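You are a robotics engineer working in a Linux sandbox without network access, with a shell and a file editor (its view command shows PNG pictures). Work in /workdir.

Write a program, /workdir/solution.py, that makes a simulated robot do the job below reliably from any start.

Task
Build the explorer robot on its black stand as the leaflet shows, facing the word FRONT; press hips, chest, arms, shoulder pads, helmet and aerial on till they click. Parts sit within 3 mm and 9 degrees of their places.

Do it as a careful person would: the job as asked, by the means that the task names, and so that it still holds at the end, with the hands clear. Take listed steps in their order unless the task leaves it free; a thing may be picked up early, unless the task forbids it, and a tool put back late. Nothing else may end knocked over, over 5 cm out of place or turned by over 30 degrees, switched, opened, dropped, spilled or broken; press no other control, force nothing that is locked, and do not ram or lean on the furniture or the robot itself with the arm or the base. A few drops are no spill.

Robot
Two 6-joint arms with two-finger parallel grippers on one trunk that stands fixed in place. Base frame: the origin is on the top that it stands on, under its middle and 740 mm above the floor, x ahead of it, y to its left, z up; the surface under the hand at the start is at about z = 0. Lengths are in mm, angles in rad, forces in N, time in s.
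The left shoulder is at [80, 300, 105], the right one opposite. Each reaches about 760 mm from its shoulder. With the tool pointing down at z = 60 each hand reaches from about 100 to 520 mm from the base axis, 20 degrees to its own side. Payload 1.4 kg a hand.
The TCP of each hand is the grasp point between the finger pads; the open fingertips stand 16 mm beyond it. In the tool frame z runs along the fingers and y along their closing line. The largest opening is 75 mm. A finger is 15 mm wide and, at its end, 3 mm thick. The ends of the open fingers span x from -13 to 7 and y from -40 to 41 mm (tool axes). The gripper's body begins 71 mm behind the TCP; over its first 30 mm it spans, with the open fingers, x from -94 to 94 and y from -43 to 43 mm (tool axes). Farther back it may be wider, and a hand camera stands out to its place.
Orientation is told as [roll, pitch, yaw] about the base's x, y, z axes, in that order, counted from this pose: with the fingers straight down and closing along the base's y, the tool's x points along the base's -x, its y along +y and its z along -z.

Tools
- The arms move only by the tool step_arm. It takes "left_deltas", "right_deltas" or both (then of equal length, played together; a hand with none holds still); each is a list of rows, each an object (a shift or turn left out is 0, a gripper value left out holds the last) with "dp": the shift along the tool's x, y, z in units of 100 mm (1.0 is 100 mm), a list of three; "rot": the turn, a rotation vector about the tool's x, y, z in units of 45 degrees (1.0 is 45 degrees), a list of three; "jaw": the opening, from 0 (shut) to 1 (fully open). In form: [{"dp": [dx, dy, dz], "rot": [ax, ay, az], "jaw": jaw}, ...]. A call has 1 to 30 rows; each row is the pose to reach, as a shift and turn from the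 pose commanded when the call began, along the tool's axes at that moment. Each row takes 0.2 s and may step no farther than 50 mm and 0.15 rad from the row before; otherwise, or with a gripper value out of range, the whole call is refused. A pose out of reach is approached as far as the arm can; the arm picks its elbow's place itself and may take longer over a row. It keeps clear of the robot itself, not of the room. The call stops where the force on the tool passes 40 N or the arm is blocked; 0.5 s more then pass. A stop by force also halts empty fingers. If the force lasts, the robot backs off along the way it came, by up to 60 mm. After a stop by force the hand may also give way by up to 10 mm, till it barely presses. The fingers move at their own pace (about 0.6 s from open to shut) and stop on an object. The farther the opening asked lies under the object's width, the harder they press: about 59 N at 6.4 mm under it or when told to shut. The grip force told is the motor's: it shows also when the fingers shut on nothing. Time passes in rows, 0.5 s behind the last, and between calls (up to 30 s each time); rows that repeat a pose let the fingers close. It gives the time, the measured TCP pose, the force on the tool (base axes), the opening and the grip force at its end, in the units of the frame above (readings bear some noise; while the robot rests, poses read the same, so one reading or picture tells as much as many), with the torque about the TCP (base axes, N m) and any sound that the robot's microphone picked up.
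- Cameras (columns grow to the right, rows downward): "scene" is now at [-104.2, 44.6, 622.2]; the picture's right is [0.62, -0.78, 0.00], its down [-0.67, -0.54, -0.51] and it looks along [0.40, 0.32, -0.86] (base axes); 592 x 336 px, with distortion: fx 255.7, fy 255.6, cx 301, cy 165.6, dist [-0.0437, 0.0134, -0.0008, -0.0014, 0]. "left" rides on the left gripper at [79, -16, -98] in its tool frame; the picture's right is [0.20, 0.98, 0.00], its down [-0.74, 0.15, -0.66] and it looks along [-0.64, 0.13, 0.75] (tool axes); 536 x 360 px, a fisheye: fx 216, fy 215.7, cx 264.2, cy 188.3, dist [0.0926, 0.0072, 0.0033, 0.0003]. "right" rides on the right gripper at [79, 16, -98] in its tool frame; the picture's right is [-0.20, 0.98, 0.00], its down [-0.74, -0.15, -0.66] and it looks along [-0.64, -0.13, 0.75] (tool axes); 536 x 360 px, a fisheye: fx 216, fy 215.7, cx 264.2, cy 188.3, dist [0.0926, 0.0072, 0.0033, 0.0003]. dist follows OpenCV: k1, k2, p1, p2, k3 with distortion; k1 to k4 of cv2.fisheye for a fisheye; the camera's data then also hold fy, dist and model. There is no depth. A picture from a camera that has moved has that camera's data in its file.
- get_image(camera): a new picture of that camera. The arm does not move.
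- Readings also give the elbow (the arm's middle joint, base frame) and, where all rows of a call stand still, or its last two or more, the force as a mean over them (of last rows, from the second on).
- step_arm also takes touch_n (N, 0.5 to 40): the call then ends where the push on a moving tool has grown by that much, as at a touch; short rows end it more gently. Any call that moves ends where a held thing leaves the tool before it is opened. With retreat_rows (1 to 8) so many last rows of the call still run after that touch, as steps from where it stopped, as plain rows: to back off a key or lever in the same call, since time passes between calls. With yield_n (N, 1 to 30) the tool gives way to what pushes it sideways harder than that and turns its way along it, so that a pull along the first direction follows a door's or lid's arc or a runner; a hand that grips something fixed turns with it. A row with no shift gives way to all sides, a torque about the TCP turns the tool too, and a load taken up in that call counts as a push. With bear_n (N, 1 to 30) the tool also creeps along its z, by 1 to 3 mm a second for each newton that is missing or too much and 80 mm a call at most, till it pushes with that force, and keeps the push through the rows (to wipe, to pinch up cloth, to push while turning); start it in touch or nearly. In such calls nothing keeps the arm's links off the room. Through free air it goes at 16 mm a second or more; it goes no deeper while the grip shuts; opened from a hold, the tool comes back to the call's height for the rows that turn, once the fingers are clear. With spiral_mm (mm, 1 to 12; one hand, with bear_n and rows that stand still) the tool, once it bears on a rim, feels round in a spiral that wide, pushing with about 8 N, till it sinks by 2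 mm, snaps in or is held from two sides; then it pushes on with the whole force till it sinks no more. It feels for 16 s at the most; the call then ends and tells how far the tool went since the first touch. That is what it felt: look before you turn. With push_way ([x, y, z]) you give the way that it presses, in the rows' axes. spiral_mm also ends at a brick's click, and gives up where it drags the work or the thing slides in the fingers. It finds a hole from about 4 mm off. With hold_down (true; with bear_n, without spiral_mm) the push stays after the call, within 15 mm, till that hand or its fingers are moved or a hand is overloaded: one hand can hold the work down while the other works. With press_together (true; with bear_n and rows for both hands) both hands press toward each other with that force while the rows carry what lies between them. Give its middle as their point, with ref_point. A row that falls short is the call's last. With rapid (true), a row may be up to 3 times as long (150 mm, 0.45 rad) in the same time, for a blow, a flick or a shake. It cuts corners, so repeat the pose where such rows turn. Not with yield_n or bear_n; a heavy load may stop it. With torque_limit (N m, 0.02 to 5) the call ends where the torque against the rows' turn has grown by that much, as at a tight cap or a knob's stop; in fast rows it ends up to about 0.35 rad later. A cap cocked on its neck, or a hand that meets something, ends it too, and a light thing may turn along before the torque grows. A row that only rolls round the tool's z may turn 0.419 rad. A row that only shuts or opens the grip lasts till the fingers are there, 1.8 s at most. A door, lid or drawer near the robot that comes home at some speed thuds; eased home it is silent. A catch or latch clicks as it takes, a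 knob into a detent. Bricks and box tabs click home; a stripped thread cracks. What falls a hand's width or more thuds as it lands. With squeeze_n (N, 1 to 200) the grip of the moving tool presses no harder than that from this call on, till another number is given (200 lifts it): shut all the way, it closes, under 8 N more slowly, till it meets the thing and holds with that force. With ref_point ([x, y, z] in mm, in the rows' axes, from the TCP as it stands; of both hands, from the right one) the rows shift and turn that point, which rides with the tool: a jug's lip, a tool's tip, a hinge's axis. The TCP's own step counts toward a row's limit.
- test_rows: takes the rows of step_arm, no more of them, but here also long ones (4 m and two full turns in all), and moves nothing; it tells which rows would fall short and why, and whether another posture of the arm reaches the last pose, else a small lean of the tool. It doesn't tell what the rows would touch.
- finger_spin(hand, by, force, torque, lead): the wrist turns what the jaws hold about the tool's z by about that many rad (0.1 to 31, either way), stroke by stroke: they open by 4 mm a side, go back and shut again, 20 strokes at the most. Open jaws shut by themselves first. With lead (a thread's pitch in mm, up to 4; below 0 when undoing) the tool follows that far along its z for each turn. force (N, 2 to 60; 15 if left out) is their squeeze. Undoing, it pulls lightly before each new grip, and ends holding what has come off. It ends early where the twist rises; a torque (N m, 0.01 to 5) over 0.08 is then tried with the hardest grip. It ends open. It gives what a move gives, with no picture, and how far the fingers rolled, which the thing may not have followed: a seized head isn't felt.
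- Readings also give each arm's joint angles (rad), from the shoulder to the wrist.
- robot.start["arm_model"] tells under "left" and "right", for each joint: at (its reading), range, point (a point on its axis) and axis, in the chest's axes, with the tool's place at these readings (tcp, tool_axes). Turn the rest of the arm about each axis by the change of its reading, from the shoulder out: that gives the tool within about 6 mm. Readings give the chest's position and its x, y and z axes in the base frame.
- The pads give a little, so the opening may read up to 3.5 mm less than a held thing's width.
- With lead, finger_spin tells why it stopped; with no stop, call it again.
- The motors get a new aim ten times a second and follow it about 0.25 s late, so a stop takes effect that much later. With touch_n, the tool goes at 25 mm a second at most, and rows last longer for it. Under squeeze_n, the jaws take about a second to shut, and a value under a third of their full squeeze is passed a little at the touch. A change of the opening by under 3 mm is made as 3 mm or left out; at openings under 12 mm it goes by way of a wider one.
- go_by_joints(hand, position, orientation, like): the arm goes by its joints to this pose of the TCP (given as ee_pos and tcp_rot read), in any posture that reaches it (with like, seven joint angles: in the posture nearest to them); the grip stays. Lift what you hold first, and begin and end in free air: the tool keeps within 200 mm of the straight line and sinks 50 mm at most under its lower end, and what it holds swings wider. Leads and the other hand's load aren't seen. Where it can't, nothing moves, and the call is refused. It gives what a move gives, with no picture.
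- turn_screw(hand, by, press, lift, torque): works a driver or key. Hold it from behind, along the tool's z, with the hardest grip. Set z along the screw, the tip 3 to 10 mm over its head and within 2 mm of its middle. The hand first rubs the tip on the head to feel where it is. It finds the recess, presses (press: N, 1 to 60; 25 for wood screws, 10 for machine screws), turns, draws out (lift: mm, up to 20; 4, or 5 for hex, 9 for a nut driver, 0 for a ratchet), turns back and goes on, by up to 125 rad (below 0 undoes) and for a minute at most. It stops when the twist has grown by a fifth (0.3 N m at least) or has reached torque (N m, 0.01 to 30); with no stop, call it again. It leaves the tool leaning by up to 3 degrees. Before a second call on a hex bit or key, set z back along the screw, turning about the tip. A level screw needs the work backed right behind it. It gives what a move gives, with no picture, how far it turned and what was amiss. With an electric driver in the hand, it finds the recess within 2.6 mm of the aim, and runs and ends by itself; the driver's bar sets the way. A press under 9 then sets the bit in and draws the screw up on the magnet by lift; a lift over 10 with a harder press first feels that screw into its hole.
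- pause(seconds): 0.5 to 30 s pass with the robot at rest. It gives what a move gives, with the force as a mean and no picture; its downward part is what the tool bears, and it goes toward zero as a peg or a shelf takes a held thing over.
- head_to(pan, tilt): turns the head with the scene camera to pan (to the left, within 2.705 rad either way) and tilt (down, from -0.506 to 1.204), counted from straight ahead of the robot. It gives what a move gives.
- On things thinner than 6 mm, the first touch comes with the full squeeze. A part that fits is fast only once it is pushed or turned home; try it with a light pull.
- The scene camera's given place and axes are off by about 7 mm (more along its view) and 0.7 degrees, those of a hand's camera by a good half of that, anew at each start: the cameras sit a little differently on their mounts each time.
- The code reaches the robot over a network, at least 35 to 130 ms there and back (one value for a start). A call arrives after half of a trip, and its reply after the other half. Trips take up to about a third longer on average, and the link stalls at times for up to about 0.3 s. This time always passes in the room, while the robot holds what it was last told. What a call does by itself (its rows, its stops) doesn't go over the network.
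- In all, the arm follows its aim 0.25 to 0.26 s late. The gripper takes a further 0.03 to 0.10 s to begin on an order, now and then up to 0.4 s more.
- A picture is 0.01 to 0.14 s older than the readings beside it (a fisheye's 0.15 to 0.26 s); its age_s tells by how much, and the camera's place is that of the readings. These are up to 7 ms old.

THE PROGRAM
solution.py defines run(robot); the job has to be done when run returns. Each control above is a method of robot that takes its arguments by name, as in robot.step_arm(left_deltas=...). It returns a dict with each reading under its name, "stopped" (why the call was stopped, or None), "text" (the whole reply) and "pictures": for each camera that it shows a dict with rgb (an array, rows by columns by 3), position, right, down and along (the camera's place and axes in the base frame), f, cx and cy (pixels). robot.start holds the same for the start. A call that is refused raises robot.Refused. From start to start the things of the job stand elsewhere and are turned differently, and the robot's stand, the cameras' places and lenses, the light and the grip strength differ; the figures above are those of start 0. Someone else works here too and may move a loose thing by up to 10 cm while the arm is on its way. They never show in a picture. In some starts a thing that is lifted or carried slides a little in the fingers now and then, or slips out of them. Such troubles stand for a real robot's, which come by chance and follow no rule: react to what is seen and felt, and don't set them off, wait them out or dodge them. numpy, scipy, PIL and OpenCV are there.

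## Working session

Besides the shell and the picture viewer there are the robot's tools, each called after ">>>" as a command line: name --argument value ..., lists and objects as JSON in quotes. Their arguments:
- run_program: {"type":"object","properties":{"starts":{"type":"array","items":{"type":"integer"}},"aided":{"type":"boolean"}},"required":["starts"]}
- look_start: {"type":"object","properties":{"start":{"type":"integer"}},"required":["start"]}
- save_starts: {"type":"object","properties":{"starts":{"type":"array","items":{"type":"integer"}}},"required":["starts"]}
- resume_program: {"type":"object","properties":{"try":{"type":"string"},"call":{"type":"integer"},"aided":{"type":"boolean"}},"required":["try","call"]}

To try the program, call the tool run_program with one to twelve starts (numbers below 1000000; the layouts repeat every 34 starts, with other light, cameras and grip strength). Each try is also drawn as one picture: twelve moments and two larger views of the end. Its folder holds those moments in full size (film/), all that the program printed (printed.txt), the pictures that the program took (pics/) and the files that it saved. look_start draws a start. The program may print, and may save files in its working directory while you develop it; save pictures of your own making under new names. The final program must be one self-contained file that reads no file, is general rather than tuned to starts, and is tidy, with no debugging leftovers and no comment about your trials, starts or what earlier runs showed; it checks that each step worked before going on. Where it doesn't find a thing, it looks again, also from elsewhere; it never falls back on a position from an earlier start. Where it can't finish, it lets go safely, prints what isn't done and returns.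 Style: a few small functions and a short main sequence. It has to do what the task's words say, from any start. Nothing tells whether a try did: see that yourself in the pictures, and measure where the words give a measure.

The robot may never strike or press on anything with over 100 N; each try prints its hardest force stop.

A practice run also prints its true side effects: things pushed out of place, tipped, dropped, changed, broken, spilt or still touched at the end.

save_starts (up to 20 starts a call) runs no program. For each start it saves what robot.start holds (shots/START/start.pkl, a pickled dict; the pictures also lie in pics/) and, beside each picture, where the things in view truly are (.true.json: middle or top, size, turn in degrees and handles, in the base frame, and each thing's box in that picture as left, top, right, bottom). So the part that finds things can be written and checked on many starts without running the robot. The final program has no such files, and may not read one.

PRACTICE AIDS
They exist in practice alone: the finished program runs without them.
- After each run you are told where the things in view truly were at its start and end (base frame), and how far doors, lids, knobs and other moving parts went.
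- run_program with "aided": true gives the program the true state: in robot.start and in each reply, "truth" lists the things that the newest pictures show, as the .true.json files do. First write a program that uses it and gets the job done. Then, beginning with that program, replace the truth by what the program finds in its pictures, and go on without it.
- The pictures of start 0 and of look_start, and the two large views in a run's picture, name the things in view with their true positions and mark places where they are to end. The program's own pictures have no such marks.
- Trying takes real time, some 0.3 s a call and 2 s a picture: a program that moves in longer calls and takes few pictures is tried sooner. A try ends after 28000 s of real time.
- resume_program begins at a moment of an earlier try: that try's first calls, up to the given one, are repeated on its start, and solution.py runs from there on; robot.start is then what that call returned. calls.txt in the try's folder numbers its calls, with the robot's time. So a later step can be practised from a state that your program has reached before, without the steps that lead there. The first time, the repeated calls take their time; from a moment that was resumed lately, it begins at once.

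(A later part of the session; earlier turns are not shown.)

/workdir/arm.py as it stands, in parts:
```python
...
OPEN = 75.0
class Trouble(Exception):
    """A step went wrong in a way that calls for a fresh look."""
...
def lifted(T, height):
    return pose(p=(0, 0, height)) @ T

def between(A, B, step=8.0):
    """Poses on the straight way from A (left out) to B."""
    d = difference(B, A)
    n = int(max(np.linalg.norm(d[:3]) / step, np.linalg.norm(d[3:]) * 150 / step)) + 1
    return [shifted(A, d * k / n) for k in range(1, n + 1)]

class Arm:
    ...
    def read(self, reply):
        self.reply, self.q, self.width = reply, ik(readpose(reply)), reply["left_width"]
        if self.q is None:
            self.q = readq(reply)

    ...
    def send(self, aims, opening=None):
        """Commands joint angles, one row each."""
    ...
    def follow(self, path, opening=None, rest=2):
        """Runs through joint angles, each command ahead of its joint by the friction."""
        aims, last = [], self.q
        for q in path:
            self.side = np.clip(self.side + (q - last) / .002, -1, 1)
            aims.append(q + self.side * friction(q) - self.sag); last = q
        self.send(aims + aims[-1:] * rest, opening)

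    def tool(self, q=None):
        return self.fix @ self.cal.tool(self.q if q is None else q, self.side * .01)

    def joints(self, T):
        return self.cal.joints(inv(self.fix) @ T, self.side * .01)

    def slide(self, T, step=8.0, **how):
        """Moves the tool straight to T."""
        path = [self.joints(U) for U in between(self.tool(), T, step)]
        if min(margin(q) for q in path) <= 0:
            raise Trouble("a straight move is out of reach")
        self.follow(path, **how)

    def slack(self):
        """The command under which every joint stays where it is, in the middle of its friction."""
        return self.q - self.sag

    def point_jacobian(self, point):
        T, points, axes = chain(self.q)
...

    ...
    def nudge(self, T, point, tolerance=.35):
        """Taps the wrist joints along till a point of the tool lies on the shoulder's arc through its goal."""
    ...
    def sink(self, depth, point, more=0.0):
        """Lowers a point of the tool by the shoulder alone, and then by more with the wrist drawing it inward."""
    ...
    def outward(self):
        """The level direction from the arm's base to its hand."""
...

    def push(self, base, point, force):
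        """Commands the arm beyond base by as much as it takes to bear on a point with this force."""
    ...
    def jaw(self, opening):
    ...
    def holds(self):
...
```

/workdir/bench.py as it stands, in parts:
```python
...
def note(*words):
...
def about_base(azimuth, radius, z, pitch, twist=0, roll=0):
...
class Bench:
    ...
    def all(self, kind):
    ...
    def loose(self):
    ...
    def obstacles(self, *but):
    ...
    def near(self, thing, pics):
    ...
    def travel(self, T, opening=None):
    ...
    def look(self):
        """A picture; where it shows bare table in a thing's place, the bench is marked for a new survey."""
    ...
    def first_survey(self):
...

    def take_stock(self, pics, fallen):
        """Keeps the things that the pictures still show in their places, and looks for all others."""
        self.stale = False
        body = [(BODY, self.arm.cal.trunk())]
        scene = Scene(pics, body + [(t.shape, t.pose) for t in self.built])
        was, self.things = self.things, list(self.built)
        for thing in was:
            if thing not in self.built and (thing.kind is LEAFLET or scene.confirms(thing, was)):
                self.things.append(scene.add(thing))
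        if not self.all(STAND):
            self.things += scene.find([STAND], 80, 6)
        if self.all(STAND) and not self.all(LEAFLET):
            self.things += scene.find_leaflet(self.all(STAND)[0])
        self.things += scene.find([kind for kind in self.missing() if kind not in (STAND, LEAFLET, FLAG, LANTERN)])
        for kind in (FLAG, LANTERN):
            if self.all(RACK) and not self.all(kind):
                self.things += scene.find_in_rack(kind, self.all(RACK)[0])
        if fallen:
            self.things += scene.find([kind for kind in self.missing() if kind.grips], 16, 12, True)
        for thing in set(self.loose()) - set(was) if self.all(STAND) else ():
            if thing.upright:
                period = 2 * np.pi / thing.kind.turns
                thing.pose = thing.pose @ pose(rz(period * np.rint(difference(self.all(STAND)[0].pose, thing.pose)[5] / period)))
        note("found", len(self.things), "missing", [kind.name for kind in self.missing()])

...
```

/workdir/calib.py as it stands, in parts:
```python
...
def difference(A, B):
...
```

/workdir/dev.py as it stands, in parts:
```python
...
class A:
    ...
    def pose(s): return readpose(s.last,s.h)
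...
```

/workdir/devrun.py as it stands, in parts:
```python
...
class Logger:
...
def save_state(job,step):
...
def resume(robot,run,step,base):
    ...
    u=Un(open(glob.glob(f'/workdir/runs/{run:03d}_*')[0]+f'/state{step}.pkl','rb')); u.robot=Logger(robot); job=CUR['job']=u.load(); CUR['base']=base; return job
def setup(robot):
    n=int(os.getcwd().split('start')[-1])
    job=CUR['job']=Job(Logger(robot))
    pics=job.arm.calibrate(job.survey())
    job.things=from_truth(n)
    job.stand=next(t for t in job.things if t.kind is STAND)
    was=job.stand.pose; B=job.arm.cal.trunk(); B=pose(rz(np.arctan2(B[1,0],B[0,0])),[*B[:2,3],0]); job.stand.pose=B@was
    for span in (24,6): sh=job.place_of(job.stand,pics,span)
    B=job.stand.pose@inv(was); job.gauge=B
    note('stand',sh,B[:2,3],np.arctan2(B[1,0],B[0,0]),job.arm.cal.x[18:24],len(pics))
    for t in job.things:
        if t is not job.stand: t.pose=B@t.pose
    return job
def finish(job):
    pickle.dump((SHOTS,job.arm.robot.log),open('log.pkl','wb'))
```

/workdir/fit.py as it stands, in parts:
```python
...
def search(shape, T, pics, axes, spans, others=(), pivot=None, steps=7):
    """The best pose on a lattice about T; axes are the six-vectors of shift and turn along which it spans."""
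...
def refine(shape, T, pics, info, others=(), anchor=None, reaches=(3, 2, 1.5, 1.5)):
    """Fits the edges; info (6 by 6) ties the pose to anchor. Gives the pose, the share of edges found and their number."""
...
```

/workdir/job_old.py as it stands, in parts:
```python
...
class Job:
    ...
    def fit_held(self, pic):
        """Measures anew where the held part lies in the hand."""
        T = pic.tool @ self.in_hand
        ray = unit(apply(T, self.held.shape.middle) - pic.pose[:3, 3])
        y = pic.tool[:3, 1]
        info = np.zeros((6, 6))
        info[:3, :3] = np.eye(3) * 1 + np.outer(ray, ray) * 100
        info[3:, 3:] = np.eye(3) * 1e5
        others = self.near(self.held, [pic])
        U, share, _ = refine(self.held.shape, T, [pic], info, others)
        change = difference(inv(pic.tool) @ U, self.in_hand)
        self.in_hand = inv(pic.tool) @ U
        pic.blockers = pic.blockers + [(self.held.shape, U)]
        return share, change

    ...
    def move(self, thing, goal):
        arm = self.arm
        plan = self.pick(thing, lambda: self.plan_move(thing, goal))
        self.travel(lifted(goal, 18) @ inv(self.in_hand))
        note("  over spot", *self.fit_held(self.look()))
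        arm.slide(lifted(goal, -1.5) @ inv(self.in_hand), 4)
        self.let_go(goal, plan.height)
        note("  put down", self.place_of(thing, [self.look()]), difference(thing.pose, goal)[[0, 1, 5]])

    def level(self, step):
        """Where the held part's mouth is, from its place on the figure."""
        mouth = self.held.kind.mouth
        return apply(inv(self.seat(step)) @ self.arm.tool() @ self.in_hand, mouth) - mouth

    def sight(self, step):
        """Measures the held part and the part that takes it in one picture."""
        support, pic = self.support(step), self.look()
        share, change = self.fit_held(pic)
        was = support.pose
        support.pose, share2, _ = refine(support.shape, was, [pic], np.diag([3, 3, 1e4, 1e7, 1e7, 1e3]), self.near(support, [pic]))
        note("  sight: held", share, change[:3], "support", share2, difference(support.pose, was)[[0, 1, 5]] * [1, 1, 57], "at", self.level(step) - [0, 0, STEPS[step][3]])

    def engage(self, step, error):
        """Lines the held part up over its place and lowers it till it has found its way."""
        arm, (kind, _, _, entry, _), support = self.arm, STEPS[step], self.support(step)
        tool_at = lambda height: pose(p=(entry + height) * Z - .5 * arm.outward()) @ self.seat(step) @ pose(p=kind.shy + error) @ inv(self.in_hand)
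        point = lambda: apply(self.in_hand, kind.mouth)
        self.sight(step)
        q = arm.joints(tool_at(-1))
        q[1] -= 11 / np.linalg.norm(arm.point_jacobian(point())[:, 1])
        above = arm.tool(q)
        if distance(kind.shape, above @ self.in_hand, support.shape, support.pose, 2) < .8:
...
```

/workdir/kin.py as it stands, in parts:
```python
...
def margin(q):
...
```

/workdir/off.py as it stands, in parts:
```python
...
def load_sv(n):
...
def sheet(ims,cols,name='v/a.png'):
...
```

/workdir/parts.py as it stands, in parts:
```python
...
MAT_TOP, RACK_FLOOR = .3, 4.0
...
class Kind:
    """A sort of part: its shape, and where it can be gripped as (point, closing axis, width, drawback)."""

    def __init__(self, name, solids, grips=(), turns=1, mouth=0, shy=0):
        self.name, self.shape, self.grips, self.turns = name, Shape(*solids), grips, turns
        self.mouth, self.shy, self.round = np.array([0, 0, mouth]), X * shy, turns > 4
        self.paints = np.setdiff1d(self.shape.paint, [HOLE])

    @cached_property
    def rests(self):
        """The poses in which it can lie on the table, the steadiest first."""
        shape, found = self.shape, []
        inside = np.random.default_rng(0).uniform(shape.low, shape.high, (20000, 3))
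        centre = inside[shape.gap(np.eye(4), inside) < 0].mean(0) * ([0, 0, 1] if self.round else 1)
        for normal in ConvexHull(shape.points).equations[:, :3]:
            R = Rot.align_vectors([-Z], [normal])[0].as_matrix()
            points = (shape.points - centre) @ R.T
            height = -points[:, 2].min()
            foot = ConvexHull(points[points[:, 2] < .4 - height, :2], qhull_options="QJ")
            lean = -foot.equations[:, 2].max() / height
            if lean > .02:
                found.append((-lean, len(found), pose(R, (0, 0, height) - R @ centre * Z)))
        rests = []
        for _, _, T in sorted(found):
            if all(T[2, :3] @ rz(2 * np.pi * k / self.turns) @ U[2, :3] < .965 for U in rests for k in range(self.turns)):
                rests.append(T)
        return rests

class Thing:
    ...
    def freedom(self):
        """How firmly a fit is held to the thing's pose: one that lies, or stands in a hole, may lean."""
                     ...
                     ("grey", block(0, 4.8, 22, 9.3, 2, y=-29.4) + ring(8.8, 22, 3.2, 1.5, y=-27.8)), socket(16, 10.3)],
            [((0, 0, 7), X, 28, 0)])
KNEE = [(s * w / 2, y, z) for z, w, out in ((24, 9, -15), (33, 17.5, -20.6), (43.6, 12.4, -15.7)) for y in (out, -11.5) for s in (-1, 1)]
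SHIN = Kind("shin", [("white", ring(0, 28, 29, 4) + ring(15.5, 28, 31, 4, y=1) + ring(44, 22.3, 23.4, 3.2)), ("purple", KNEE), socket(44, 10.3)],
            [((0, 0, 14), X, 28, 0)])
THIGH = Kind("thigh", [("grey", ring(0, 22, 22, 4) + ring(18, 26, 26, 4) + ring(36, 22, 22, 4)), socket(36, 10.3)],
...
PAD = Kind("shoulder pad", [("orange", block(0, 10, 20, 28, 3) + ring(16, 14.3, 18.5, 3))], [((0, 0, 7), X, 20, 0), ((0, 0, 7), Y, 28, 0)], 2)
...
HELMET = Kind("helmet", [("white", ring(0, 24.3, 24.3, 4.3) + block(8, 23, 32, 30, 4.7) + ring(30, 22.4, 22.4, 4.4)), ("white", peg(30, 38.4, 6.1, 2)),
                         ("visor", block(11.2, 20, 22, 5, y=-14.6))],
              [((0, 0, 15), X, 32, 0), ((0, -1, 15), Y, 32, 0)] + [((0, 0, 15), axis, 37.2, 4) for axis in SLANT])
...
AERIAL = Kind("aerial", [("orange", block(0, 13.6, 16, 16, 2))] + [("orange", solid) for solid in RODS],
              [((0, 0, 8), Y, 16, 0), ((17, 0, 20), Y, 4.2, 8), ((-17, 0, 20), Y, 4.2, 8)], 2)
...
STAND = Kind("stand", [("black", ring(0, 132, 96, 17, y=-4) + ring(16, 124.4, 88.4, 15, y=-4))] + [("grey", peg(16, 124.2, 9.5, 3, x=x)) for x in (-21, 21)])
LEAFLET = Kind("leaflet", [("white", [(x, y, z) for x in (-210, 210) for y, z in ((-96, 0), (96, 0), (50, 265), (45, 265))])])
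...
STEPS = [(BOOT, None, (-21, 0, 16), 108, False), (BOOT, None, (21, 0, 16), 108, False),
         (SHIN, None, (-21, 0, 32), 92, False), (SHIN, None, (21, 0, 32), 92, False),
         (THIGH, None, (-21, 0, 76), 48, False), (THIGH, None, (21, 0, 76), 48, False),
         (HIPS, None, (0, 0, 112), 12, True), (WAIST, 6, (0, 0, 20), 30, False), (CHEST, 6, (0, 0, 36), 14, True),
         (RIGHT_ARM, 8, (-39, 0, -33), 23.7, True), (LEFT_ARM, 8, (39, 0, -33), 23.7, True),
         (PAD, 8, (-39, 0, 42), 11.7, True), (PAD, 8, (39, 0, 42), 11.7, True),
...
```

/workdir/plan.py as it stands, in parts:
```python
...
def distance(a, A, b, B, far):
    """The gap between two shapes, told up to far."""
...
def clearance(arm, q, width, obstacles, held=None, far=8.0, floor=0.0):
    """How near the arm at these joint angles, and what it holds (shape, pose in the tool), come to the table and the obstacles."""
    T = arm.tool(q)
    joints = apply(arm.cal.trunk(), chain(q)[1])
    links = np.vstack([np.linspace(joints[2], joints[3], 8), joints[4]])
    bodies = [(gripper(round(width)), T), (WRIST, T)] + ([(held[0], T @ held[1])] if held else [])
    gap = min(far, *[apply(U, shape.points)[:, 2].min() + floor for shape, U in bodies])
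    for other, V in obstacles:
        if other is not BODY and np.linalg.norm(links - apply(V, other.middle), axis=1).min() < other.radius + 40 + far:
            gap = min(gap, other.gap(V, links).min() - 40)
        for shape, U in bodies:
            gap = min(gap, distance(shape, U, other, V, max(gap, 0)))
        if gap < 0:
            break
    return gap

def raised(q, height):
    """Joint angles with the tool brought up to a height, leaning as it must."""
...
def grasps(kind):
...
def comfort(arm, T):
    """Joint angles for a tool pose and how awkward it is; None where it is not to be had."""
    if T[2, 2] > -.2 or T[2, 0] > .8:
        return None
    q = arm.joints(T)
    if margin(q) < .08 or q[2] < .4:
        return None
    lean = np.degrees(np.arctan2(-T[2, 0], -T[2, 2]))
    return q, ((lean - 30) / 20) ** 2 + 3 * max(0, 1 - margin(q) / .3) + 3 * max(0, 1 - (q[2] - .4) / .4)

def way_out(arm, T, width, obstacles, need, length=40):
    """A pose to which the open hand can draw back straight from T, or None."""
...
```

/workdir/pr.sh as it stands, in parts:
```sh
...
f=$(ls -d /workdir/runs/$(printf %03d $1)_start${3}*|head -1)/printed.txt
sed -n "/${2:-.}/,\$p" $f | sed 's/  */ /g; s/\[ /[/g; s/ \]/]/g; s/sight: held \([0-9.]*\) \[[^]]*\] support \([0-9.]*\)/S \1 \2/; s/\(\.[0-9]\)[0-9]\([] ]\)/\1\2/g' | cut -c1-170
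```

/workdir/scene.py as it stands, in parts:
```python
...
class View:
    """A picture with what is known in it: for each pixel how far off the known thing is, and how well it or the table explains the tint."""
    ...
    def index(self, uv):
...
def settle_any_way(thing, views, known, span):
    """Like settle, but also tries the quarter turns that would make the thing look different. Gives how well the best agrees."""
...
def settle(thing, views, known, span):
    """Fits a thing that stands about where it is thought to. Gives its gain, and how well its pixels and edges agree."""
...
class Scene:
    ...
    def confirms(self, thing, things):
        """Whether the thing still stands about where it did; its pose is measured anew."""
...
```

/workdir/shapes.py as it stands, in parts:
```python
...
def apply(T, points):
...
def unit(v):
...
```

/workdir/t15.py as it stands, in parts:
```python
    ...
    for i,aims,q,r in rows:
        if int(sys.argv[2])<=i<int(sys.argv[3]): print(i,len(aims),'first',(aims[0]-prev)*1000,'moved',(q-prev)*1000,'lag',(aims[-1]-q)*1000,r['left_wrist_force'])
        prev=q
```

```bash
cd /workdir && python - <<'EOF'
s=open('parts.py').read()
s=s.replace('''    @cached_property
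    def rests(self):''','''    @cached_property
    def inside(self):
        """Points that fill the part."""
        points = np.random.default_rng(0).uniform(self.shape.low, self.shape.high, (20000, 3))
        return points[self.shape.gap(np.eye(4), points) < 0]

    @cached_property
    def rests(self):''')
s=s.replace('''        inside = np.random.default_rng(0).uniform(shape.low, shape.high, (20000, 3))
        centre = inside[shape.gap(np.eye(4), inside) < 0].mean(0)''','''        centre = self.inside.mean(0)''')
s=s.replace('''[((0, 0, 7), X, 28, 0)])''','''[((0, 0, 7), X, 28, 0), ((0, -8, 6), Y, 52, 8)])''')
s=s.replace('''[((0, 0, 14), X, 28, 0)])''','''[((0, 0, 14), X, 28, 0), ((0, 1, 12), Y, 31, 6)])''')
open('parts.py','w').write(s)
s=open('plan.py').read()
s=s.replace('''    gap = min(far, *[apply(U, shape.points)[:, 2].min() + floor for shape, U in bodies])''','''    gap = min(far, *[apply(U, shape.points)[:, 2].min() + floor for shape, U in bodies])''')
s=s.replace("return q, ((lean - 30) / 20) ** 2 +","return q, ((lean - 30) / 20) ** 2 + 6 * abs(T[2, 1]) +")
open('plan.py','w').write(s)
EOF
cat > planner.py <<'EOF'
from bench import *
from collections import namedtuple

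Plan = namedtuple("Plan", "cost first last width opening before ending")

class Seat:
    """A part's place on the thing that takes it."""

    def __init__(self, kind, support, offset, entry, click, facing):
        self.kind, self.support, self.offset, self.entry, self.click, self.facing = kind, support, offset, entry, click, facing

    def at(self, height=0.0):
        """The part's pose so high above its place; within the play of its peg it faces as the stand does."""
        T = self.support.pose @ pose(p=self.offset)
        return lifted(T @ pose(rz(np.clip(difference(self.facing.pose, T)[5], -.07, .07))), height)

class Planner(Bench):
    """Chooses grasps, and places on the table where a part can be gripped anew."""

    def seat(self, step):
        kind, support, *fit = STEPS[step]
        stand = self.all(STAND)[0]
        return Seat(kind, stand if support is None else self.built[support], *fit, stand)

    def access(self, thing, at, G, width):
        """How the open hand gets at a thing that stands at a pose: cost, opening and the pose that it comes from."""
        others, T = self.obstacles(thing), at @ G
        q = self.arm.joints(T)
        for extra, need, cost in ((26, 5, 0), (16, 3, 1), (10, 1.5, 4)):
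            opening = min(width + extra, OPEN)
            if clearance(self.arm, q, opening, others, floor=need - 1, far=need + .1) > need:
                before = way_out(self.arm, T, opening, others + [(thing.shape, at)], 1.4)
                if before is not None:
                    return cost + max(0, 55 - (T @ LENS)[2, 3]) / 10, opening, before

    def release(self, thing, seat, G, width):
        """How far above its seat a part held thus has to be let go: cost and height."""
        others = self.obstacles(thing)
        free = lambda h: clearance(self.arm, self.arm.joints(seat.at(h) @ G), width + 8, others, far=6)
        if not all(comfort(self.arm, seat.at(h) @ G) for h in (0, seat.entry + 22)) or free(seat.entry) < 2:
            return None
        for height in range(0, 1 if seat.click else min(53, int(seat.entry) - 6), 4):
            gap = free(height)
            if gap > (4 if height > 8 else 1.5) and way_out(self.arm, seat.at(height) @ G, width + 8, others, 1.4) is not None:
                return height / 15 + (6 - gap), height

    def choose(self, thing, start, end, finish, limit):
        """The best grasp that takes a thing from start and brings it to end, as far as finish(G, width) agrees."""
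        kind = thing.kind
        spins = [pose(rz(2 * np.pi * k / kind.turns)) for k in range(kind.turns if kind.round or start[2, 2] < .97 else 1)]
        options = []
        for g in grasps(kind):
            ends = [sorted([(c[1], k) for k, S in enumerate(spins) for c in [comfort(self.arm, T @ S @ g.G)] if c]) for T in (start, end)]
            options += [(g.drawback + a + b, g, i, j) for a, i in ends[0][:12] for b, j in ends[1][:12]]
        ending = lru_cache(None)(lambda g, j: g.fits and finish(spins[j] @ g.G, g.width))
        beginning = lru_cache(None)(lambda g, i: self.access(thing, start, spins[i] @ g.G, g.width))
        best = None
        for cost, g, i, j in sorted(options, key=lambda o: o[0]):
            if cost > limit - .5:
                break
            if ending(g, j) and beginning(g, i) and cost + ending(g, j)[0] + beginning(g, i)[0] < limit:
                limit = cost + ending(g, j)[0] + beginning(g, i)[0]
                best = Plan(limit, spins[i] @ g.G, spins[j] @ g.G, g.width, *beginning(g, i)[1:], ending(g, j)[1])
        return best

    def plan_mount(self, thing, seat, start=None, limit=40):
        return self.choose(thing, thing.pose if start is None else start, seat.at(seat.entry),
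                           lambda G, width: self.release(thing, seat, G, width), limit)

    def plan_move(self, thing, goal, start=None, limit=40):
        return self.choose(thing, thing.pose if start is None else start, goal, lambda G, width: self.access(thing, goal, G, width), limit)

    def spots(self, thing):
        """Free places in front of the arm, the roomiest and handiest first."""
        trunk, found = self.arm.cal.trunk(), []
        for radius in range(170, 460, 35):
            for azimuth in range(-45, 44, 8):
                p = np.r_[apply(trunk, about_base(azimuth, radius, 0, 0)[:3, 3])[:2], MAT_TOP]
                column = p + [[0, 0, z] for z in (5, 30, 60, 120, 160)]
                room = min(shape.gap(T, column).min() for shape, T in self.obstacles(thing)) - np.linalg.norm(thing.shape.high[:2])
                if room > 18:
                    found.append((min(room, 60) / 15 - abs(radius - 270) / 60 - abs(azimuth) / 20, tuple(p)))
        return [np.array(p) for _, p in sorted(found, reverse=True)]

    def places(self, thing, rests, spins):
        facing, middle = self.all(STAND)[0].pose[:3, :3], thing.shape.middle
        return [pose(facing @ rz(np.radians(spin)), p) @ pose(p=-apply(rest, middle) * [1, 1, 0]) @ rest
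                for p in self.spots(thing)[:9:2] for rest in rests for spin in spins]

    def resting_place(self, thing, seat):
        """A pose on the table that the thing can be brought to, and from which it is easy to mount."""
        options = []
        for goal in self.places(thing, [np.eye(4)], (0, -30, 30, -60, 60)):
            second = self.plan_mount(thing, seat, goal, 14) if seat else Plan(0, *[None] * 6)
            first = second and self.plan_move(thing, goal, limit=30)
            if first:
                options.append((first.cost + 2 * second.cost, len(options), goal))
            if len(options) > 2:
                break
        return min(options)[2] if options else None

    def pinch(self, thing):
        """A pinch at the very end of the arm's reach by which a thing can be drawn nearer: tool pose, width and the pose before."""
        arm, trunk, options = self.arm, self.arm.cal.trunk(), []
        out = unit((thing.middle - apply(trunk, [60, 300, 0])) * [1, 1, 0])
        filling = apply(thing.pose, thing.kind.inside)
        for lean, twist, height in [(a, b, c) for a in range(44, 68, 3) for b in range(0, -36, -5) for c in range(8, 34, 3)]:
            R = tool(np.degrees(np.arctan2(out[1], out[0])), lean) @ rz(np.radians(twist))
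            for ahead in range(10, -24, -2):
                T = pose(R, thing.middle * [1, 1, 0] + ahead * out + height * Z - R @ [1, 0, 14.7])
                q = arm.joints(T)
                if margin(q) > .05 and q[2] > .38:
                    local = apply(inv(T), filling)
                    caught = local[(np.abs(local[:, 0]) < 4.5) & (np.abs(local[:, 2] - 3) < 10)]
                    if len(caught) > 30:
                        low, high = np.percentile(caught, [3, 97], axis=0)
                        cost = max(0, 15 - (high - low)[2]) + 12 * abs(R[2, 1]) + max(0, 8 - (high - low)[0])
                        options.append((cost, len(options), T @ pose(p=Y * (low + high)[1] / 2), (high - low)[1]))
                    break
        for cost, _, T, width in sorted(options):
            q, opening = arm.joints(T), width + 20
            if cost < 14 and margin(q) > .05 and q[2] > .36 and clearance(arm, q, opening, self.obstacles(), far=2.1) > 2:
                path = [arm.joints(U) for U in between(T, pose(p=6 * Z - DRAG * out) @ T, 14)]
                before = way_out(arm, T, opening, self.obstacles(), 2)
                if before is not None and all(clearance(arm, q, opening, self.obstacles(thing), far=4.1, floor=3) > 4 for q in path):
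                    return Plan(cost, T, pose(p=-DRAG * out) @ T, width, opening, before, None)

DRAG = 60
EOF
cat > job.py <<'EOF'
from planner import *

class Job(Planner):
    """The handling of the parts."""

    def approach(self, thing, planner):
        """Brings the open hand before a thing and measures it from there, till the plan holds for where it truly is."""
        for _ in range(3):
            plan = planner()
            if plan is None:
                raise Trouble(f"no way to grip the {thing.kind.name}")
            self.travel(plan.before, plan.opening)
            pic, was = self.look(), thing.pose
            others = self.near(thing, [pic])
            quality = settle_any_way(thing, [View(pic, others)], others, 6)
            change = difference(thing.pose, was)
            note("  seen", thing.kind.name, "cost", plan.cost, "lean", np.degrees(np.arctan2(-plan.before[2, 0], -plan.before[2, 2])), "quality", quality, change[[0, 1, 5]])
            if quality < .06 or self.stale:
                thing.pose = was
                raise Trouble(f"the {thing.kind.name} or a part near it is not where it was")
            if np.abs(change / [5, 5, 5, .15, .15, .15]).max() < 1:
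                return plan
        raise Trouble(f"the {thing.kind.name} cannot be measured")

    def pick(self, thing, planner):
        arm, plan = self.arm, self.approach(thing, planner)
        arm.slide(thing.pose @ plan.first)
        off = (inv(thing.pose @ plan.first) @ arm.tool())[:3, 3]
        arm.jaw(plan.width - 7)
        if not arm.holds() or abs(arm.width + 1 - plan.width) > 3.5:
            raise Trouble(f"the grip on the {thing.kind.name} is wrong")
        pic = self.look()
        was, y = thing.pose, unit(pic.tool[:3, 1] * [1, 1, 0])
        info, ahead = thing.freedom.copy(), np.cross(y, Z)
        info[:3, :3] += 8 * np.outer(ahead, ahead)
        thing.pose = pose(p=y * ((pic.tool - was @ plan.first)[:3, 3] @ y)) @ was
        thing.pose, share, _ = refine(thing.shape, thing.pose, [pic], info, self.near(thing, [pic]))
        self.held, self.in_hand = thing, inv(pic.tool) @ thing.pose @ plan.first @ inv(plan.last)
        note("  gripped", off, arm.width - plan.width, "share", share, "in hand", difference(self.in_hand, inv(plan.last)) * [1, 1, 1, 57, 57, 57])
        arm.slide(lifted(arm.tool(), 45 if thing.pose[2, 3] > 2 and thing.upright else 25))
        return plan

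    def fit_held(self, pic):
        """Measures anew where the held part lies in the hand."""
        T = pic.tool @ self.in_hand
        ray = unit(apply(T, self.held.shape.middle) - pic.pose[:3, 3])
        info = np.zeros((6, 6))
        info[:3, :3] = np.eye(3) * 1 + np.outer(ray, ray) * 100
        info[3:, 3:] = np.eye(3) * 1e5
        self.held.pose = T
        U, share, _ = refine(self.held.shape, T, [pic], info, self.near(self.held, [pic]))
        change = difference(inv(pic.tool) @ U, self.in_hand)
        self.in_hand = inv(pic.tool) @ U
        pic.blockers = pic.blockers + [(self.held.shape, U)]
        return share, change

    def let_go(self, T, opening):
        arm, thing = self.arm, self.held
        arm.send([arm.aim] * 2, opening)
        thing.pose, self.held = T, None
        self.draw_back(thing)

    def draw_back(self, *touched):
        arm = self.arm
        for need in (1.4, 0, -2):
            out = way_out(arm, arm.tool(), arm.width, self.obstacles(*touched * (need < 1)), need)
            if out is not None:
                return arm.slide(out)
        arm.follow([raised(arm.q, fk(arm.q)[2, 3] + 40)])

    def put_down(self, goal, opening):
        arm, thing = self.arm, self.held
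        self.travel(lifted(goal, 18) @ inv(self.in_hand))
        note("  over spot", *self.fit_held(self.look()))
        arm.slide(lifted(goal, -1.5) @ inv(self.in_hand), 4)
        self.let_go(goal, opening)
        pic = self.look()
        others = self.near(thing, [pic])
        quality = settle(thing, [View(pic, others)], others, 6)[1]
        note("  put down", quality, difference(thing.pose, goal)[[0, 1, 5]])
        if quality < .06:
            raise Trouble(f"the {thing.kind.name} does not stand where it was put")

    def move(self, thing, goal):
        self.put_down(goal, self.pick(thing, lambda: self.plan_move(thing, goal)).ending)

    def drag(self, thing, plan):
        """Draws a thing nearer by a pinch, and finds it again."""
        arm = self.arm
        self.travel(plan.before, plan.opening)
        self.look()
        arm.slide(plan.first, 6)
        off = (inv(plan.first) @ arm.tool())[:3, 3]
        arm.jaw(0)
        note("  pinch", thing.kind.name, plan.cost, "tilt", plan.first[2, 1], "tip z", apply(plan.first, [1, 0, 14.7])[2], off, plan.width, arm.width)
        arm.slide(lifted(plan.last, 5))
        arm.slide(plan.last)
        arm.jaw(plan.opening)
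        thing.pose = plan.last @ inv(plan.first) @ thing.pose
        self.draw_back(thing)
        self.take_stock(self.look_at(thing.middle), True, [thing])

    def look_at(self, place):
        """Two pictures of a place, from the left and from the right."""
        trunk, pics = self.arm.cal.trunk(), []
        x, y, _ = apply(inv(trunk), place) - [60, 300, 0]
        for side in (-1, 1):
            for _ in range(30):
                shift = side * self.dice.uniform(3, 12)
                T = trunk @ about_base(np.degrees(np.arctan2(y, x)) + shift, max(np.hypot(x, y) - self.dice.uniform(20, 110), 130),
                                       self.dice.uniform(90, 170), self.dice.uniform(0, 30), 0, 0)
                q = self.arm.joints(T)
                if margin(q) > .05 and q[2] > .4 and clearance(self.arm, q, OPEN, self.obstacles(), far=26) > 25:
                    self.travel(T, OPEN)
                    pics.append(self.look())
                    break
        return pics

    def radius(self, thing):
        return np.linalg.norm((thing.middle - apply(self.arm.cal.trunk(), [60, 300, 0]))[:2])

    def fetch(self, thing, depth=0):
        """One move that helps to get a far thing to the front of the arm: its own, or that of a part in the way."""
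        goal = self.resting_place(thing, None)
        if goal is not None:
            return self.move(thing, goal)
        plan = self.radius(thing) > 600 and self.pinch(thing)
        if plan:
            return self.drag(thing, plan)
        line = np.linspace(thing.middle, thing.middle - 150 * unit((thing.middle - [60, 300, 0]) * [1, 1, 0]), 8)
        nearer = [t for t in self.loose() if t is not thing and self.radius(t) < self.radius(thing) + (20 if depth == 0 else 0)]
        if depth > 2 or not nearer:
            raise Trouble(f"the {thing.kind.name} is out of reach")
        self.fetch(min(nearer, key=lambda t: t.shape.gap(t.pose, line).min()), depth + 1)

    def level(self, seat):
        """Where the held part's mouth is, from its place on the figure."""
        return apply(inv(seat.at()) @ self.arm.tool() @ self.in_hand, seat.kind.mouth) - seat.kind.mouth

    def sight(self, seat):
        """Measures the held part and the part that takes it in one picture."""
        support, pic = seat.support, self.look()
        share, change = self.fit_held(pic)
        was = support.pose
        support.pose, share2, _ = refine(support.shape, was, [pic], np.diag([3, 3, 1e4, 1e7, 1e7, 1e3]), self.near(support, [pic]))
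        note("  sight: held", share, change[:3], "support", share2, difference(support.pose, was)[[0, 1, 5]] * [1, 1, 57], "at", self.level(seat) - [0, 0, seat.entry],
             "rot", difference(self.arm.tool() @ self.in_hand, seat.at())[3:] * 57)

    def engage(self, seat, error):
        """Lines the held part up over its place and lowers it till it has found its way."""
        arm, kind, entry = self.arm, seat.kind, seat.entry
        tool_at = lambda height: pose(p=-.5 * arm.outward()) @ seat.at(entry + height) @ pose(p=kind.shy + error) @ inv(self.in_hand)
        point = lambda: apply(self.in_hand, kind.mouth)
        height = lambda: self.level(seat)[2] - entry
        self.sight(seat)
        q = arm.joints(tool_at(-1))
        q[1] -= 11 / np.linalg.norm(arm.point_jacobian(point())[:, 1])
        above = arm.tool(q)
        if distance(kind.shape, above @ self.in_hand, seat.support.shape, seat.support.pose, 2) < .8:
            above = tool_at(10)
        arm.slide(above, 5)
        arm.nudge(above, point(), .8)
        if height() > 6:
            arm.sink(height() - 4, point())
        for _ in range(3):
            self.sight(seat)
            miss = arm.miss(tool_at(-1), point())[1]
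            note("    miss", miss, arm.rounds)
            if np.abs(miss[1:]).max() < .55:
                break
            arm.nudge(tool_at(-1), point())
        arm.sink(height() + 3, point(), 4)
        note("  engaged", self.level(seat) - [0, 0, entry], np.array(arm.reply["left_wrist_force"]))
        if height() > -4 or arm.reply["left_wrist_force"][2] > 3:
            base, out = arm.slack(), arm.outward()
            for sideways in (-out, np.cross(Z, out), out, -np.cross(Z, out), 0 * out):
                arm.push(base, point(), 2 * sideways - 5 * Z)
                if height() < -min(7, entry - 2):
                    break
            arm.send([arm.slack()] * 2)
            note("  coaxed", sideways, self.level(seat) - [0, 0, entry], np.array(arm.reply["left_wrist_force"]))
        return height() < -4

    def mount(self, seat, plan):
        arm, thing, entry = self.arm, self.held, seat.entry
        self.travel(seat.at(entry + 20) @ inv(self.in_hand))
        for error in np.array([(0, 0, 0), (0, 0, 0), (1.2, -1.2, 0), (-1.2, 1.2, 0), (1.2, 1.2, 0), (-1.2, -1.2, 0)]):
            if self.engage(seat, error):
                break
            arm.slide(lifted(arm.tool(), 18), 5)
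        else:
            raise Trouble(f"the {thing.kind.name} does not find its place")
        arm.heard = []
        for height in np.linspace(entry - 7, plan.ending, int((entry - plan.ending) / 40) + 2)[1:]:
            arm.slide(pose(p=-.8 * arm.outward()) @ seat.at(height) @ inv(self.in_hand), 6)
            note("  down", self.level(seat), np.array(arm.reply["left_wrist_force"]), "rot", difference(self.arm.tool() @ self.in_hand, seat.at())[3:] * 57)
        if seat.click:
            self.press(seat)
        self.built.append(thing)
        self.let_go(seat.at(), plan.width + 8)
        pic = self.look()
        others = self.near(thing, [pic])
        U, share, _ = refine(thing.shape, search(thing.shape, thing.pose, [pic], np.eye(6)[[2]], [12], others, steps=12), [pic], np.diag([3, 3, .1, 1e4, 1e4, 30]), others)
        note("  mounted", share, difference(U, thing.pose) * [1, 1, 1, 57, 57, 57])
        thing.pose = thing.pose @ pose(rz(difference(U, thing.pose)[5]))

    def press(self, seat):
        arm = self.arm
        base, point = arm.aim.copy(), apply(self.in_hand, seat.kind.mouth)
        for force in (12, 19, 26, 32, 38, 44):
            if any(arm.heard):
                break
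            arm.push(base, point, -force * Z)
        note("  press", force, self.level(seat), np.array(arm.reply["left_wrist_force"]), arm.heard, "rot", difference(self.arm.tool() @ self.in_hand, seat.at())[3:] * 57)
        arm.send([base] * 2)

    def build(self, step):
        for kind in (HELMET, AERIAL) if step >= 6 else ():
            for _ in range(6):
                far = [t for t in self.loose() if t.kind is kind and self.radius(t) > 520]
                if far:
                    self.fetch(far[0])
        seat = self.seat(step)
        options = [(self.plan_mount(t, seat, limit=12), t) for t in self.loose() if t.kind is seat.kind]
        plan, thing = min(options, key=lambda o: o[0].cost if o[0] else 99)
        if plan is None:
            goal = self.resting_place(thing, seat)
            if goal is not None:
                self.move(thing, goal)
        self.mount(seat, self.pick(thing, lambda: self.plan_mount(thing, seat)))
EOF
python - <<'EOF'
s=open('/workdir/bench.py').read()
s=s.replace("def take_stock(self, pics, fallen):","def take_stock(self, pics, fallen, doubted=None):")
s=s.replace("(thing.kind is LEAFLET or scene.confirms(thing, was))","(thing.kind is LEAFLET or thing not in (doubted or was) or scene.confirms(thing, was))")
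open('/workdir/bench.py','w').write(s)
s=open('/workdir/devrun.py').read()
a=s.index("def setup(robot)"); b=s.index("def finish")
s=s[:a]+'''def setup(robot):
    job=CUR['job']=Job(Logger(robot))
    job.first_survey()
    return job
def gauge(job,truth):
    t=next(t for t in truth if t['name']=='figure stand'); R=rz(np.radians(t['yaw'])); T=pose(R,np.array(t['centre'])-R@STAND.shape.middle); T[2,3]=MAT_TOP
    return T@inv(job.all(STAND)[0].pose)
def drive(robot,first=0,last=20,res=None):
    job=resume(robot,*res) if res else setup(robot)
    try:
        for step in range(first,last): save_state(job,step); job.build(step)
    except Exception: traceback.print_exc(file=sys.stdout)
    finish(job); print(' '*1500)
'''+s[b:]
open('/workdir/devrun.py','w').write(s)
EOF
cat > solution.py <<'EOF'
import sys; sys.path.insert(0,'/workdir')
from devrun import *
def run(robot): drive(robot)
EOF
cat > t10.py <<'EOF'
from off import *
class Dry(Job):
    def move(s,thing,goal):
        p=s.plan_move(thing,goal); print('   move',thing.kind.name,goal[:2,3].round(),'cost %.1f'%p.cost,'w',p.width); thing.pose=goal
    def drag(s,thing,p):
        print('   drag',thing.kind.name,'r %.0f'%s.radius(thing),'cost %.1f tilt %.2f w %.0f'%(p.cost,p.first[2,1],p.width),'tip z %.0f'%apply(p.first,[1,0,14.7])[2]); thing.pose=p.last@inv(p.first)@thing.pose
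    def pick(s,thing,planner): s.held=thing; return planner()
    def mount(s,seat,b):
        T=seat.at()@b.last; lean=lambda T:round(np.degrees(np.arctan2(-T[2,0],-T[2,2])))
        if b.cost>8 or V: print('  ',len(s.built),seat.kind.name,'cost %.1f'%b.cost,'w',b.width,'lean',lean(T),'at',b.last[:3,3].round(),'rel',b.ending,'yaw',round(np.degrees(np.arctan2(T[1,1],T[0,1]))-90))
        s.held.pose=seat.at(); s.built.append(s.held); s.held=None
V='-v' in sys.argv
for n in [int(a) for a in sys.argv[1:] if a!='-v']:
    arm,pics,done,things=load_sv(n); print('start',n); t0=time.time()
    job=Dry.__new__(Dry); job.arm=arm; job.things=things; job.built=[]; job.held=None
    if n==5: things.append(Thing(PAD,pose(things[0].pose[:3,:3],(147,240,.3))))
    for step in range(20):
        try: job.build(step)
        except Exception as e: print('  FAIL',step,repr(e)); break
    print('  t %.0f'%(time.time()-t0))
EOF
(python t10.py -v 0 > /tmp/a.txt; python t10.py 1 2 3 >> /tmp/a.txt) &  python t10.py 4 5 6 7 > /tmp/b.txt; wait; cat /tmp/a.txt /tmp/b.txt
```

```text
Still running in the background as job /tmp/bash_jobs.1000/09ea488d2ed9 (pid 3998).
```

```bash
cat /tmp/a.txt /tmp/b.txt
```

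```text
start 0
   0 boot cost 6.0 w 28 lean 30 at [ 0. -4. 18.] rel 48 yaw -48
   1 boot cost 5.9 w 28 lean 30 at [ 0. -4. 18.] rel 48 yaw -48
   2 shin cost 3.6 w 28 lean 35 at [ 0. -2. 18.] rel 32 yaw -48
   3 shin cost 3.7 w 28 lean 30 at [ 0. -2. 18.] rel 32 yaw -48
   4 thigh cost 0.3 w 26 lean 30 at [ 0. -2. 21.] rel 0 yaw -48
   5 thigh cost 1.2 w 26 lean 25 at [ 1.  0. 21.] rel 0 yaw 42
   drag helmet r 724 cost 13.5 tilt -0.15 w 21 tip z 26
   move helmet [347. 351.] cost 10.8 w 32
   move chest [255. 479.] cost 1.1 w 38
   move waist [277. 285.] cost 1.6 w 34
   move right arm [303. 145.] cost 0.0 w 18
   move helmet [347. 352.] cost 0.2 w 32
   move hips [421. 467.] cost 1.2 w 31.6
   move hips [421. 467.] cost 1.2 w 31.6
   6 hips cost 1.2 w 31.6 lean 30 at [ 2. -2. 18.] rel 0 yaw 42
   move waist [277. 285.] cost 1.6 w 34
   move waist [277. 285.] cost 1.6 w 34
   move waist [277. 285.] cost 1.6 w 34
   move waist [277. 285.] cost 1.6 w 34
   move waist [277. 285.] cost 1.6 w 34
   move waist [277. 285.] cost 1.6 w 34
   7 waist cost 3.9 w 26 lean 30 at [ 2.  0. 18.] rel 0 yaw 42
   move helmet [347. 352.] cost 0.2 w 32
   move helmet [347. 352.] cost 0.2 w 32
   move helmet [347. 352.] cost 0.2 w 32
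   move helmet [347. 352.] cost 0.2 w 32
   move helmet [347. 352.] cost 0.2 w 32
   move helmet [347. 352.] cost 0.2 w 32
   8 chest cost 1.4 w 38 lean 35 at [ 5. -2. 37.] rel 0 yaw 42
   move helmet [347. 352.] cost 0.2 w 32
   move helmet [347. 352.] cost 0.2 w 32
   move helmet [347. 352.] cost 0.2 w 32
   move helmet [347. 352.] cost 0.2 w 32
   move helmet [347. 352.] cost 0.2 w 32
   move helmet [347. 352.] cost 0.2 w 32
   9 right arm cost 3.7 w 18 lean 35 at [-16.   0.  64.] rel 0 yaw 42
   move helmet [347. 352.] cost 0.2 w 32
   move helmet [347. 352.] cost 0.2 w 32
   move helmet [347. 352.] cost 0.2 w 32
   move helmet [347. 352.] cost 0.2 w 32
   move helmet [347. 352.] cost 0.2 w 32
   move helmet [347. 352.] cost 0.2 w 32
   move left arm [286. 238.] cost 1.1 w 35
   10 left arm cost 4.5 w 18 lean 40 at [ 8.  0. 70.] rel 0 yaw 42
   move helmet [347. 352.] cost 0.2 w 32
   move helmet [347. 352.] cost 0.2 w 32
   move helmet [347. 352.] cost 0.2 w 32
   move helmet [347. 352.] cost 0.2 w 32
   move helmet [347. 352.] cost 0.2 w 32
   move helmet [347. 352.] cost 0.2 w 32
   11 shoulder pad cost 2.8 w 28 lean 35 at [ 2.  0. 18.] rel 0 yaw 42
   move helmet [347. 352.] cost 0.2 w 32
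   move helmet [347. 352.] cost 0.2 w 32
   move helmet [347. 352.] cost 0.2 w 32
   move helmet [347. 352.] cost 0.2 w 32
   move helmet [347. 352.] cost 0.2 w 32
   move helmet [347. 352.] cost 0.2 w 32
   move shoulder pad [277. 285.] cost 1.8 w 20
   12 shoulder pad cost 6.2 w 28 lean 45 at [ 2.  0. 17.] rel 0 yaw 42
   move helmet [347. 352.] cost 0.2 w 32
   move helmet [347. 352.] cost 0.2 w 32
   move helmet [347. 352.] cost 0.2 w 32
   move helmet [347. 352.] cost 0.2 w 32
   move helmet [347. 352.] cost 0.2 w 32
   move helmet [347. 352.] cost 0.2 w 32
   13 backpack cost 4.3 w 59 lean 25 at [ 0.  5. 19.] rel 0 yaw -48
   move helmet [347. 352.] cost 0.2 w 32
   move helmet [347. 352.] cost 0.2 w 32
   move helmet [347. 352.] cost 0.2 w 32
   move helmet [347. 352.] cost 0.2 w 32
   move helmet [347. 352.] cost 0.2 w 32
   move helmet [347. 352.] cost 0.2 w 32
   14 tank cost 1.5 w 16 lean 30 at [ 1. -4. 39.] rel 0 yaw -33
   move helmet [347. 352.] cost 0.2 w 32
   move helmet [347. 352.] cost 0.2 w 32
   move helmet [347. 352.] cost 0.2 w 32
   move helmet [347. 352.] cost 0.2 w 32
   move helmet [347. 352.] cost 0.2 w 32
   move helmet [347. 352.] cost 0.2 w 32
   15 tank cost 1.0 w 16 lean 30 at [ 1. -4. 39.] rel 0 yaw -33
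   move helmet [347. 352.] cost 0.2 w 32
   move helmet [347. 352.] cost 0.2 w 32
   move helmet [347. 352.] cost 0.2 w 32
   move helmet [347. 352.] cost 0.2 w 32
   move helmet [347. 352.] cost 0.2 w 32
   move helmet [347. 352.] cost 0.2 w 32
   16 helmet cost 1.8 w 32 lean 35 at [ 0. -5. 22.] rel 0 yaw -48
   move flag [360. 355.] cost 0.9 w 8
   move flag [360. 355.] cost 0.0 w 8
   move flag [360. 355.] cost 0.0 w 8
   move flag [360. 355.] cost 0.0 w 8
   move flag [360. 355.] cost 0.0 w 8
   move flag [360. 355.] cost 0.0 w 8
  FAIL 17 AttributeError("'NoneType' object has no attribute 'last'")
  t 471
start 4
   drag helmet r 660 cost 0.8 tilt -0.06 w 27 tip z 20
   move hips [316. 378.] cost 1.2 w 31.6
   move right arm [222. 272.] cost 1.6 w 18
   move helmet [228. 450.] cost 2.2 w 32
   drag aerial r 696 cost 4.0 tilt 0.00 w 13 tip z 8
   move aerial [334. 487.] cost 7.7 w 16
  FAIL 8 AttributeError("'NoneType' object has no attribute 'last'")
  t 58
start 5
   1 boot cost 9.4 w 28 lean 15 at [ 0. -2. 18.] rel 52 yaw -47
   move chest [295. 398.] cost 3.2 w 38
   drag helmet r 690 cost 0.0 tilt 0.00 w 29 tip z 8
   move helmet [270. 247.] cost 4.3 w 32
   move right arm [216. 291.] cost 5.7 w 18
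   drag aerial r 707 cost 7.8 tilt -0.34 w 5 tip z 13
   move aerial [249. 491.] cost 7.7 w 16
   move chest [300. 401.] cost 0.5 w 38
   move left arm [333. 344.] cost 1.0 w 35
   move shoulder pad [311. 353.] cost 1.8 w 20
   12 shoulder pad cost 8.4 w 28 lean 50 at [ 2.  0. 17.] rel 0 yaw 43
  FAIL 17 AttributeError("'NoneType' object has no attribute 'last'")
  t 75
start 6
   move helmet [339. 354.] cost 5.1 w 32
   move chest [293. 525.] cost 5.0 w 38
   drag aerial r 698 cost 4.1 tilt -0.07 w 15 tip z 11
   move aerial [276. 186.] cost 8.1 w 16
   10 left arm cost 8.6 w 18 lean 25 at [19.  0. 43.] rel 0 yaw 44
   move shoulder pad [271. 285.] cost 1.8 w 20
   17 aerial cost 9.3 w 16 lean 45 at [ 2.  0. 17.] rel 0 yaw 44
  t 53
start 7
   drag helmet r 639 cost 0.8 tilt 0.00 w 25 tip z 23
   move helmet [339. 351.] cost 3.3 w 32
   drag aerial r 625 cost 13.2 tilt 0.00 w 7 tip z 20
   move aerial [237. 313.] cost 11.9 w 4.2
   move left arm [313. 441.] cost 0.5 w 18
   move shoulder pad [298. 459.] cost 1.8 w 20
   17 aerial cost 11.2 w 16 lean 50 at [ 2.  0. 17.] rel 0 yaw 44
  t 61
```

```bash
cd /workdir && kill -- -$(cat /tmp/bash_jobs.1000/09ea488d2ed9/pid); cat > t29.py <<'EOF'
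from off import *
ims=[]
for n in range(8):
    arm,pics,done,things=load_sv(n)
    im=np.full((420,400,3),255,np.uint8); B=inv(arm.cal.trunk())
    f=lambda p:np.c_[(p[:,0]-400)*1.0,(640-p[:,1])*1.0]
    for t in things:
        for name,pts in t.shape.solids:
            P=apply(B@t.pose,np.array(pts,float)); h=cv2.convexHull((f(P)*8).astype(np.int32)); cv2.polylines(im,[h],True,(0,0,0) if t.kind not in(HELMET,AERIAL) else (255,0,0),1,cv2.LINE_AA,3)
        if t.kind in(HELMET,AERIAL):
            a,b=(f(np.array([apply(B,t.middle),[60,300,0]]))).astype(int); cv2.line(im,tuple(a.tolist()),tuple(b.tolist()),(0,160,0),1)
    cv2.putText(im,str(n),(5,20),0,.6,(0,0,0)); ims.append(im)
sheet(ims,4)
EOF
python t29.py
```

```text
(no output)
```

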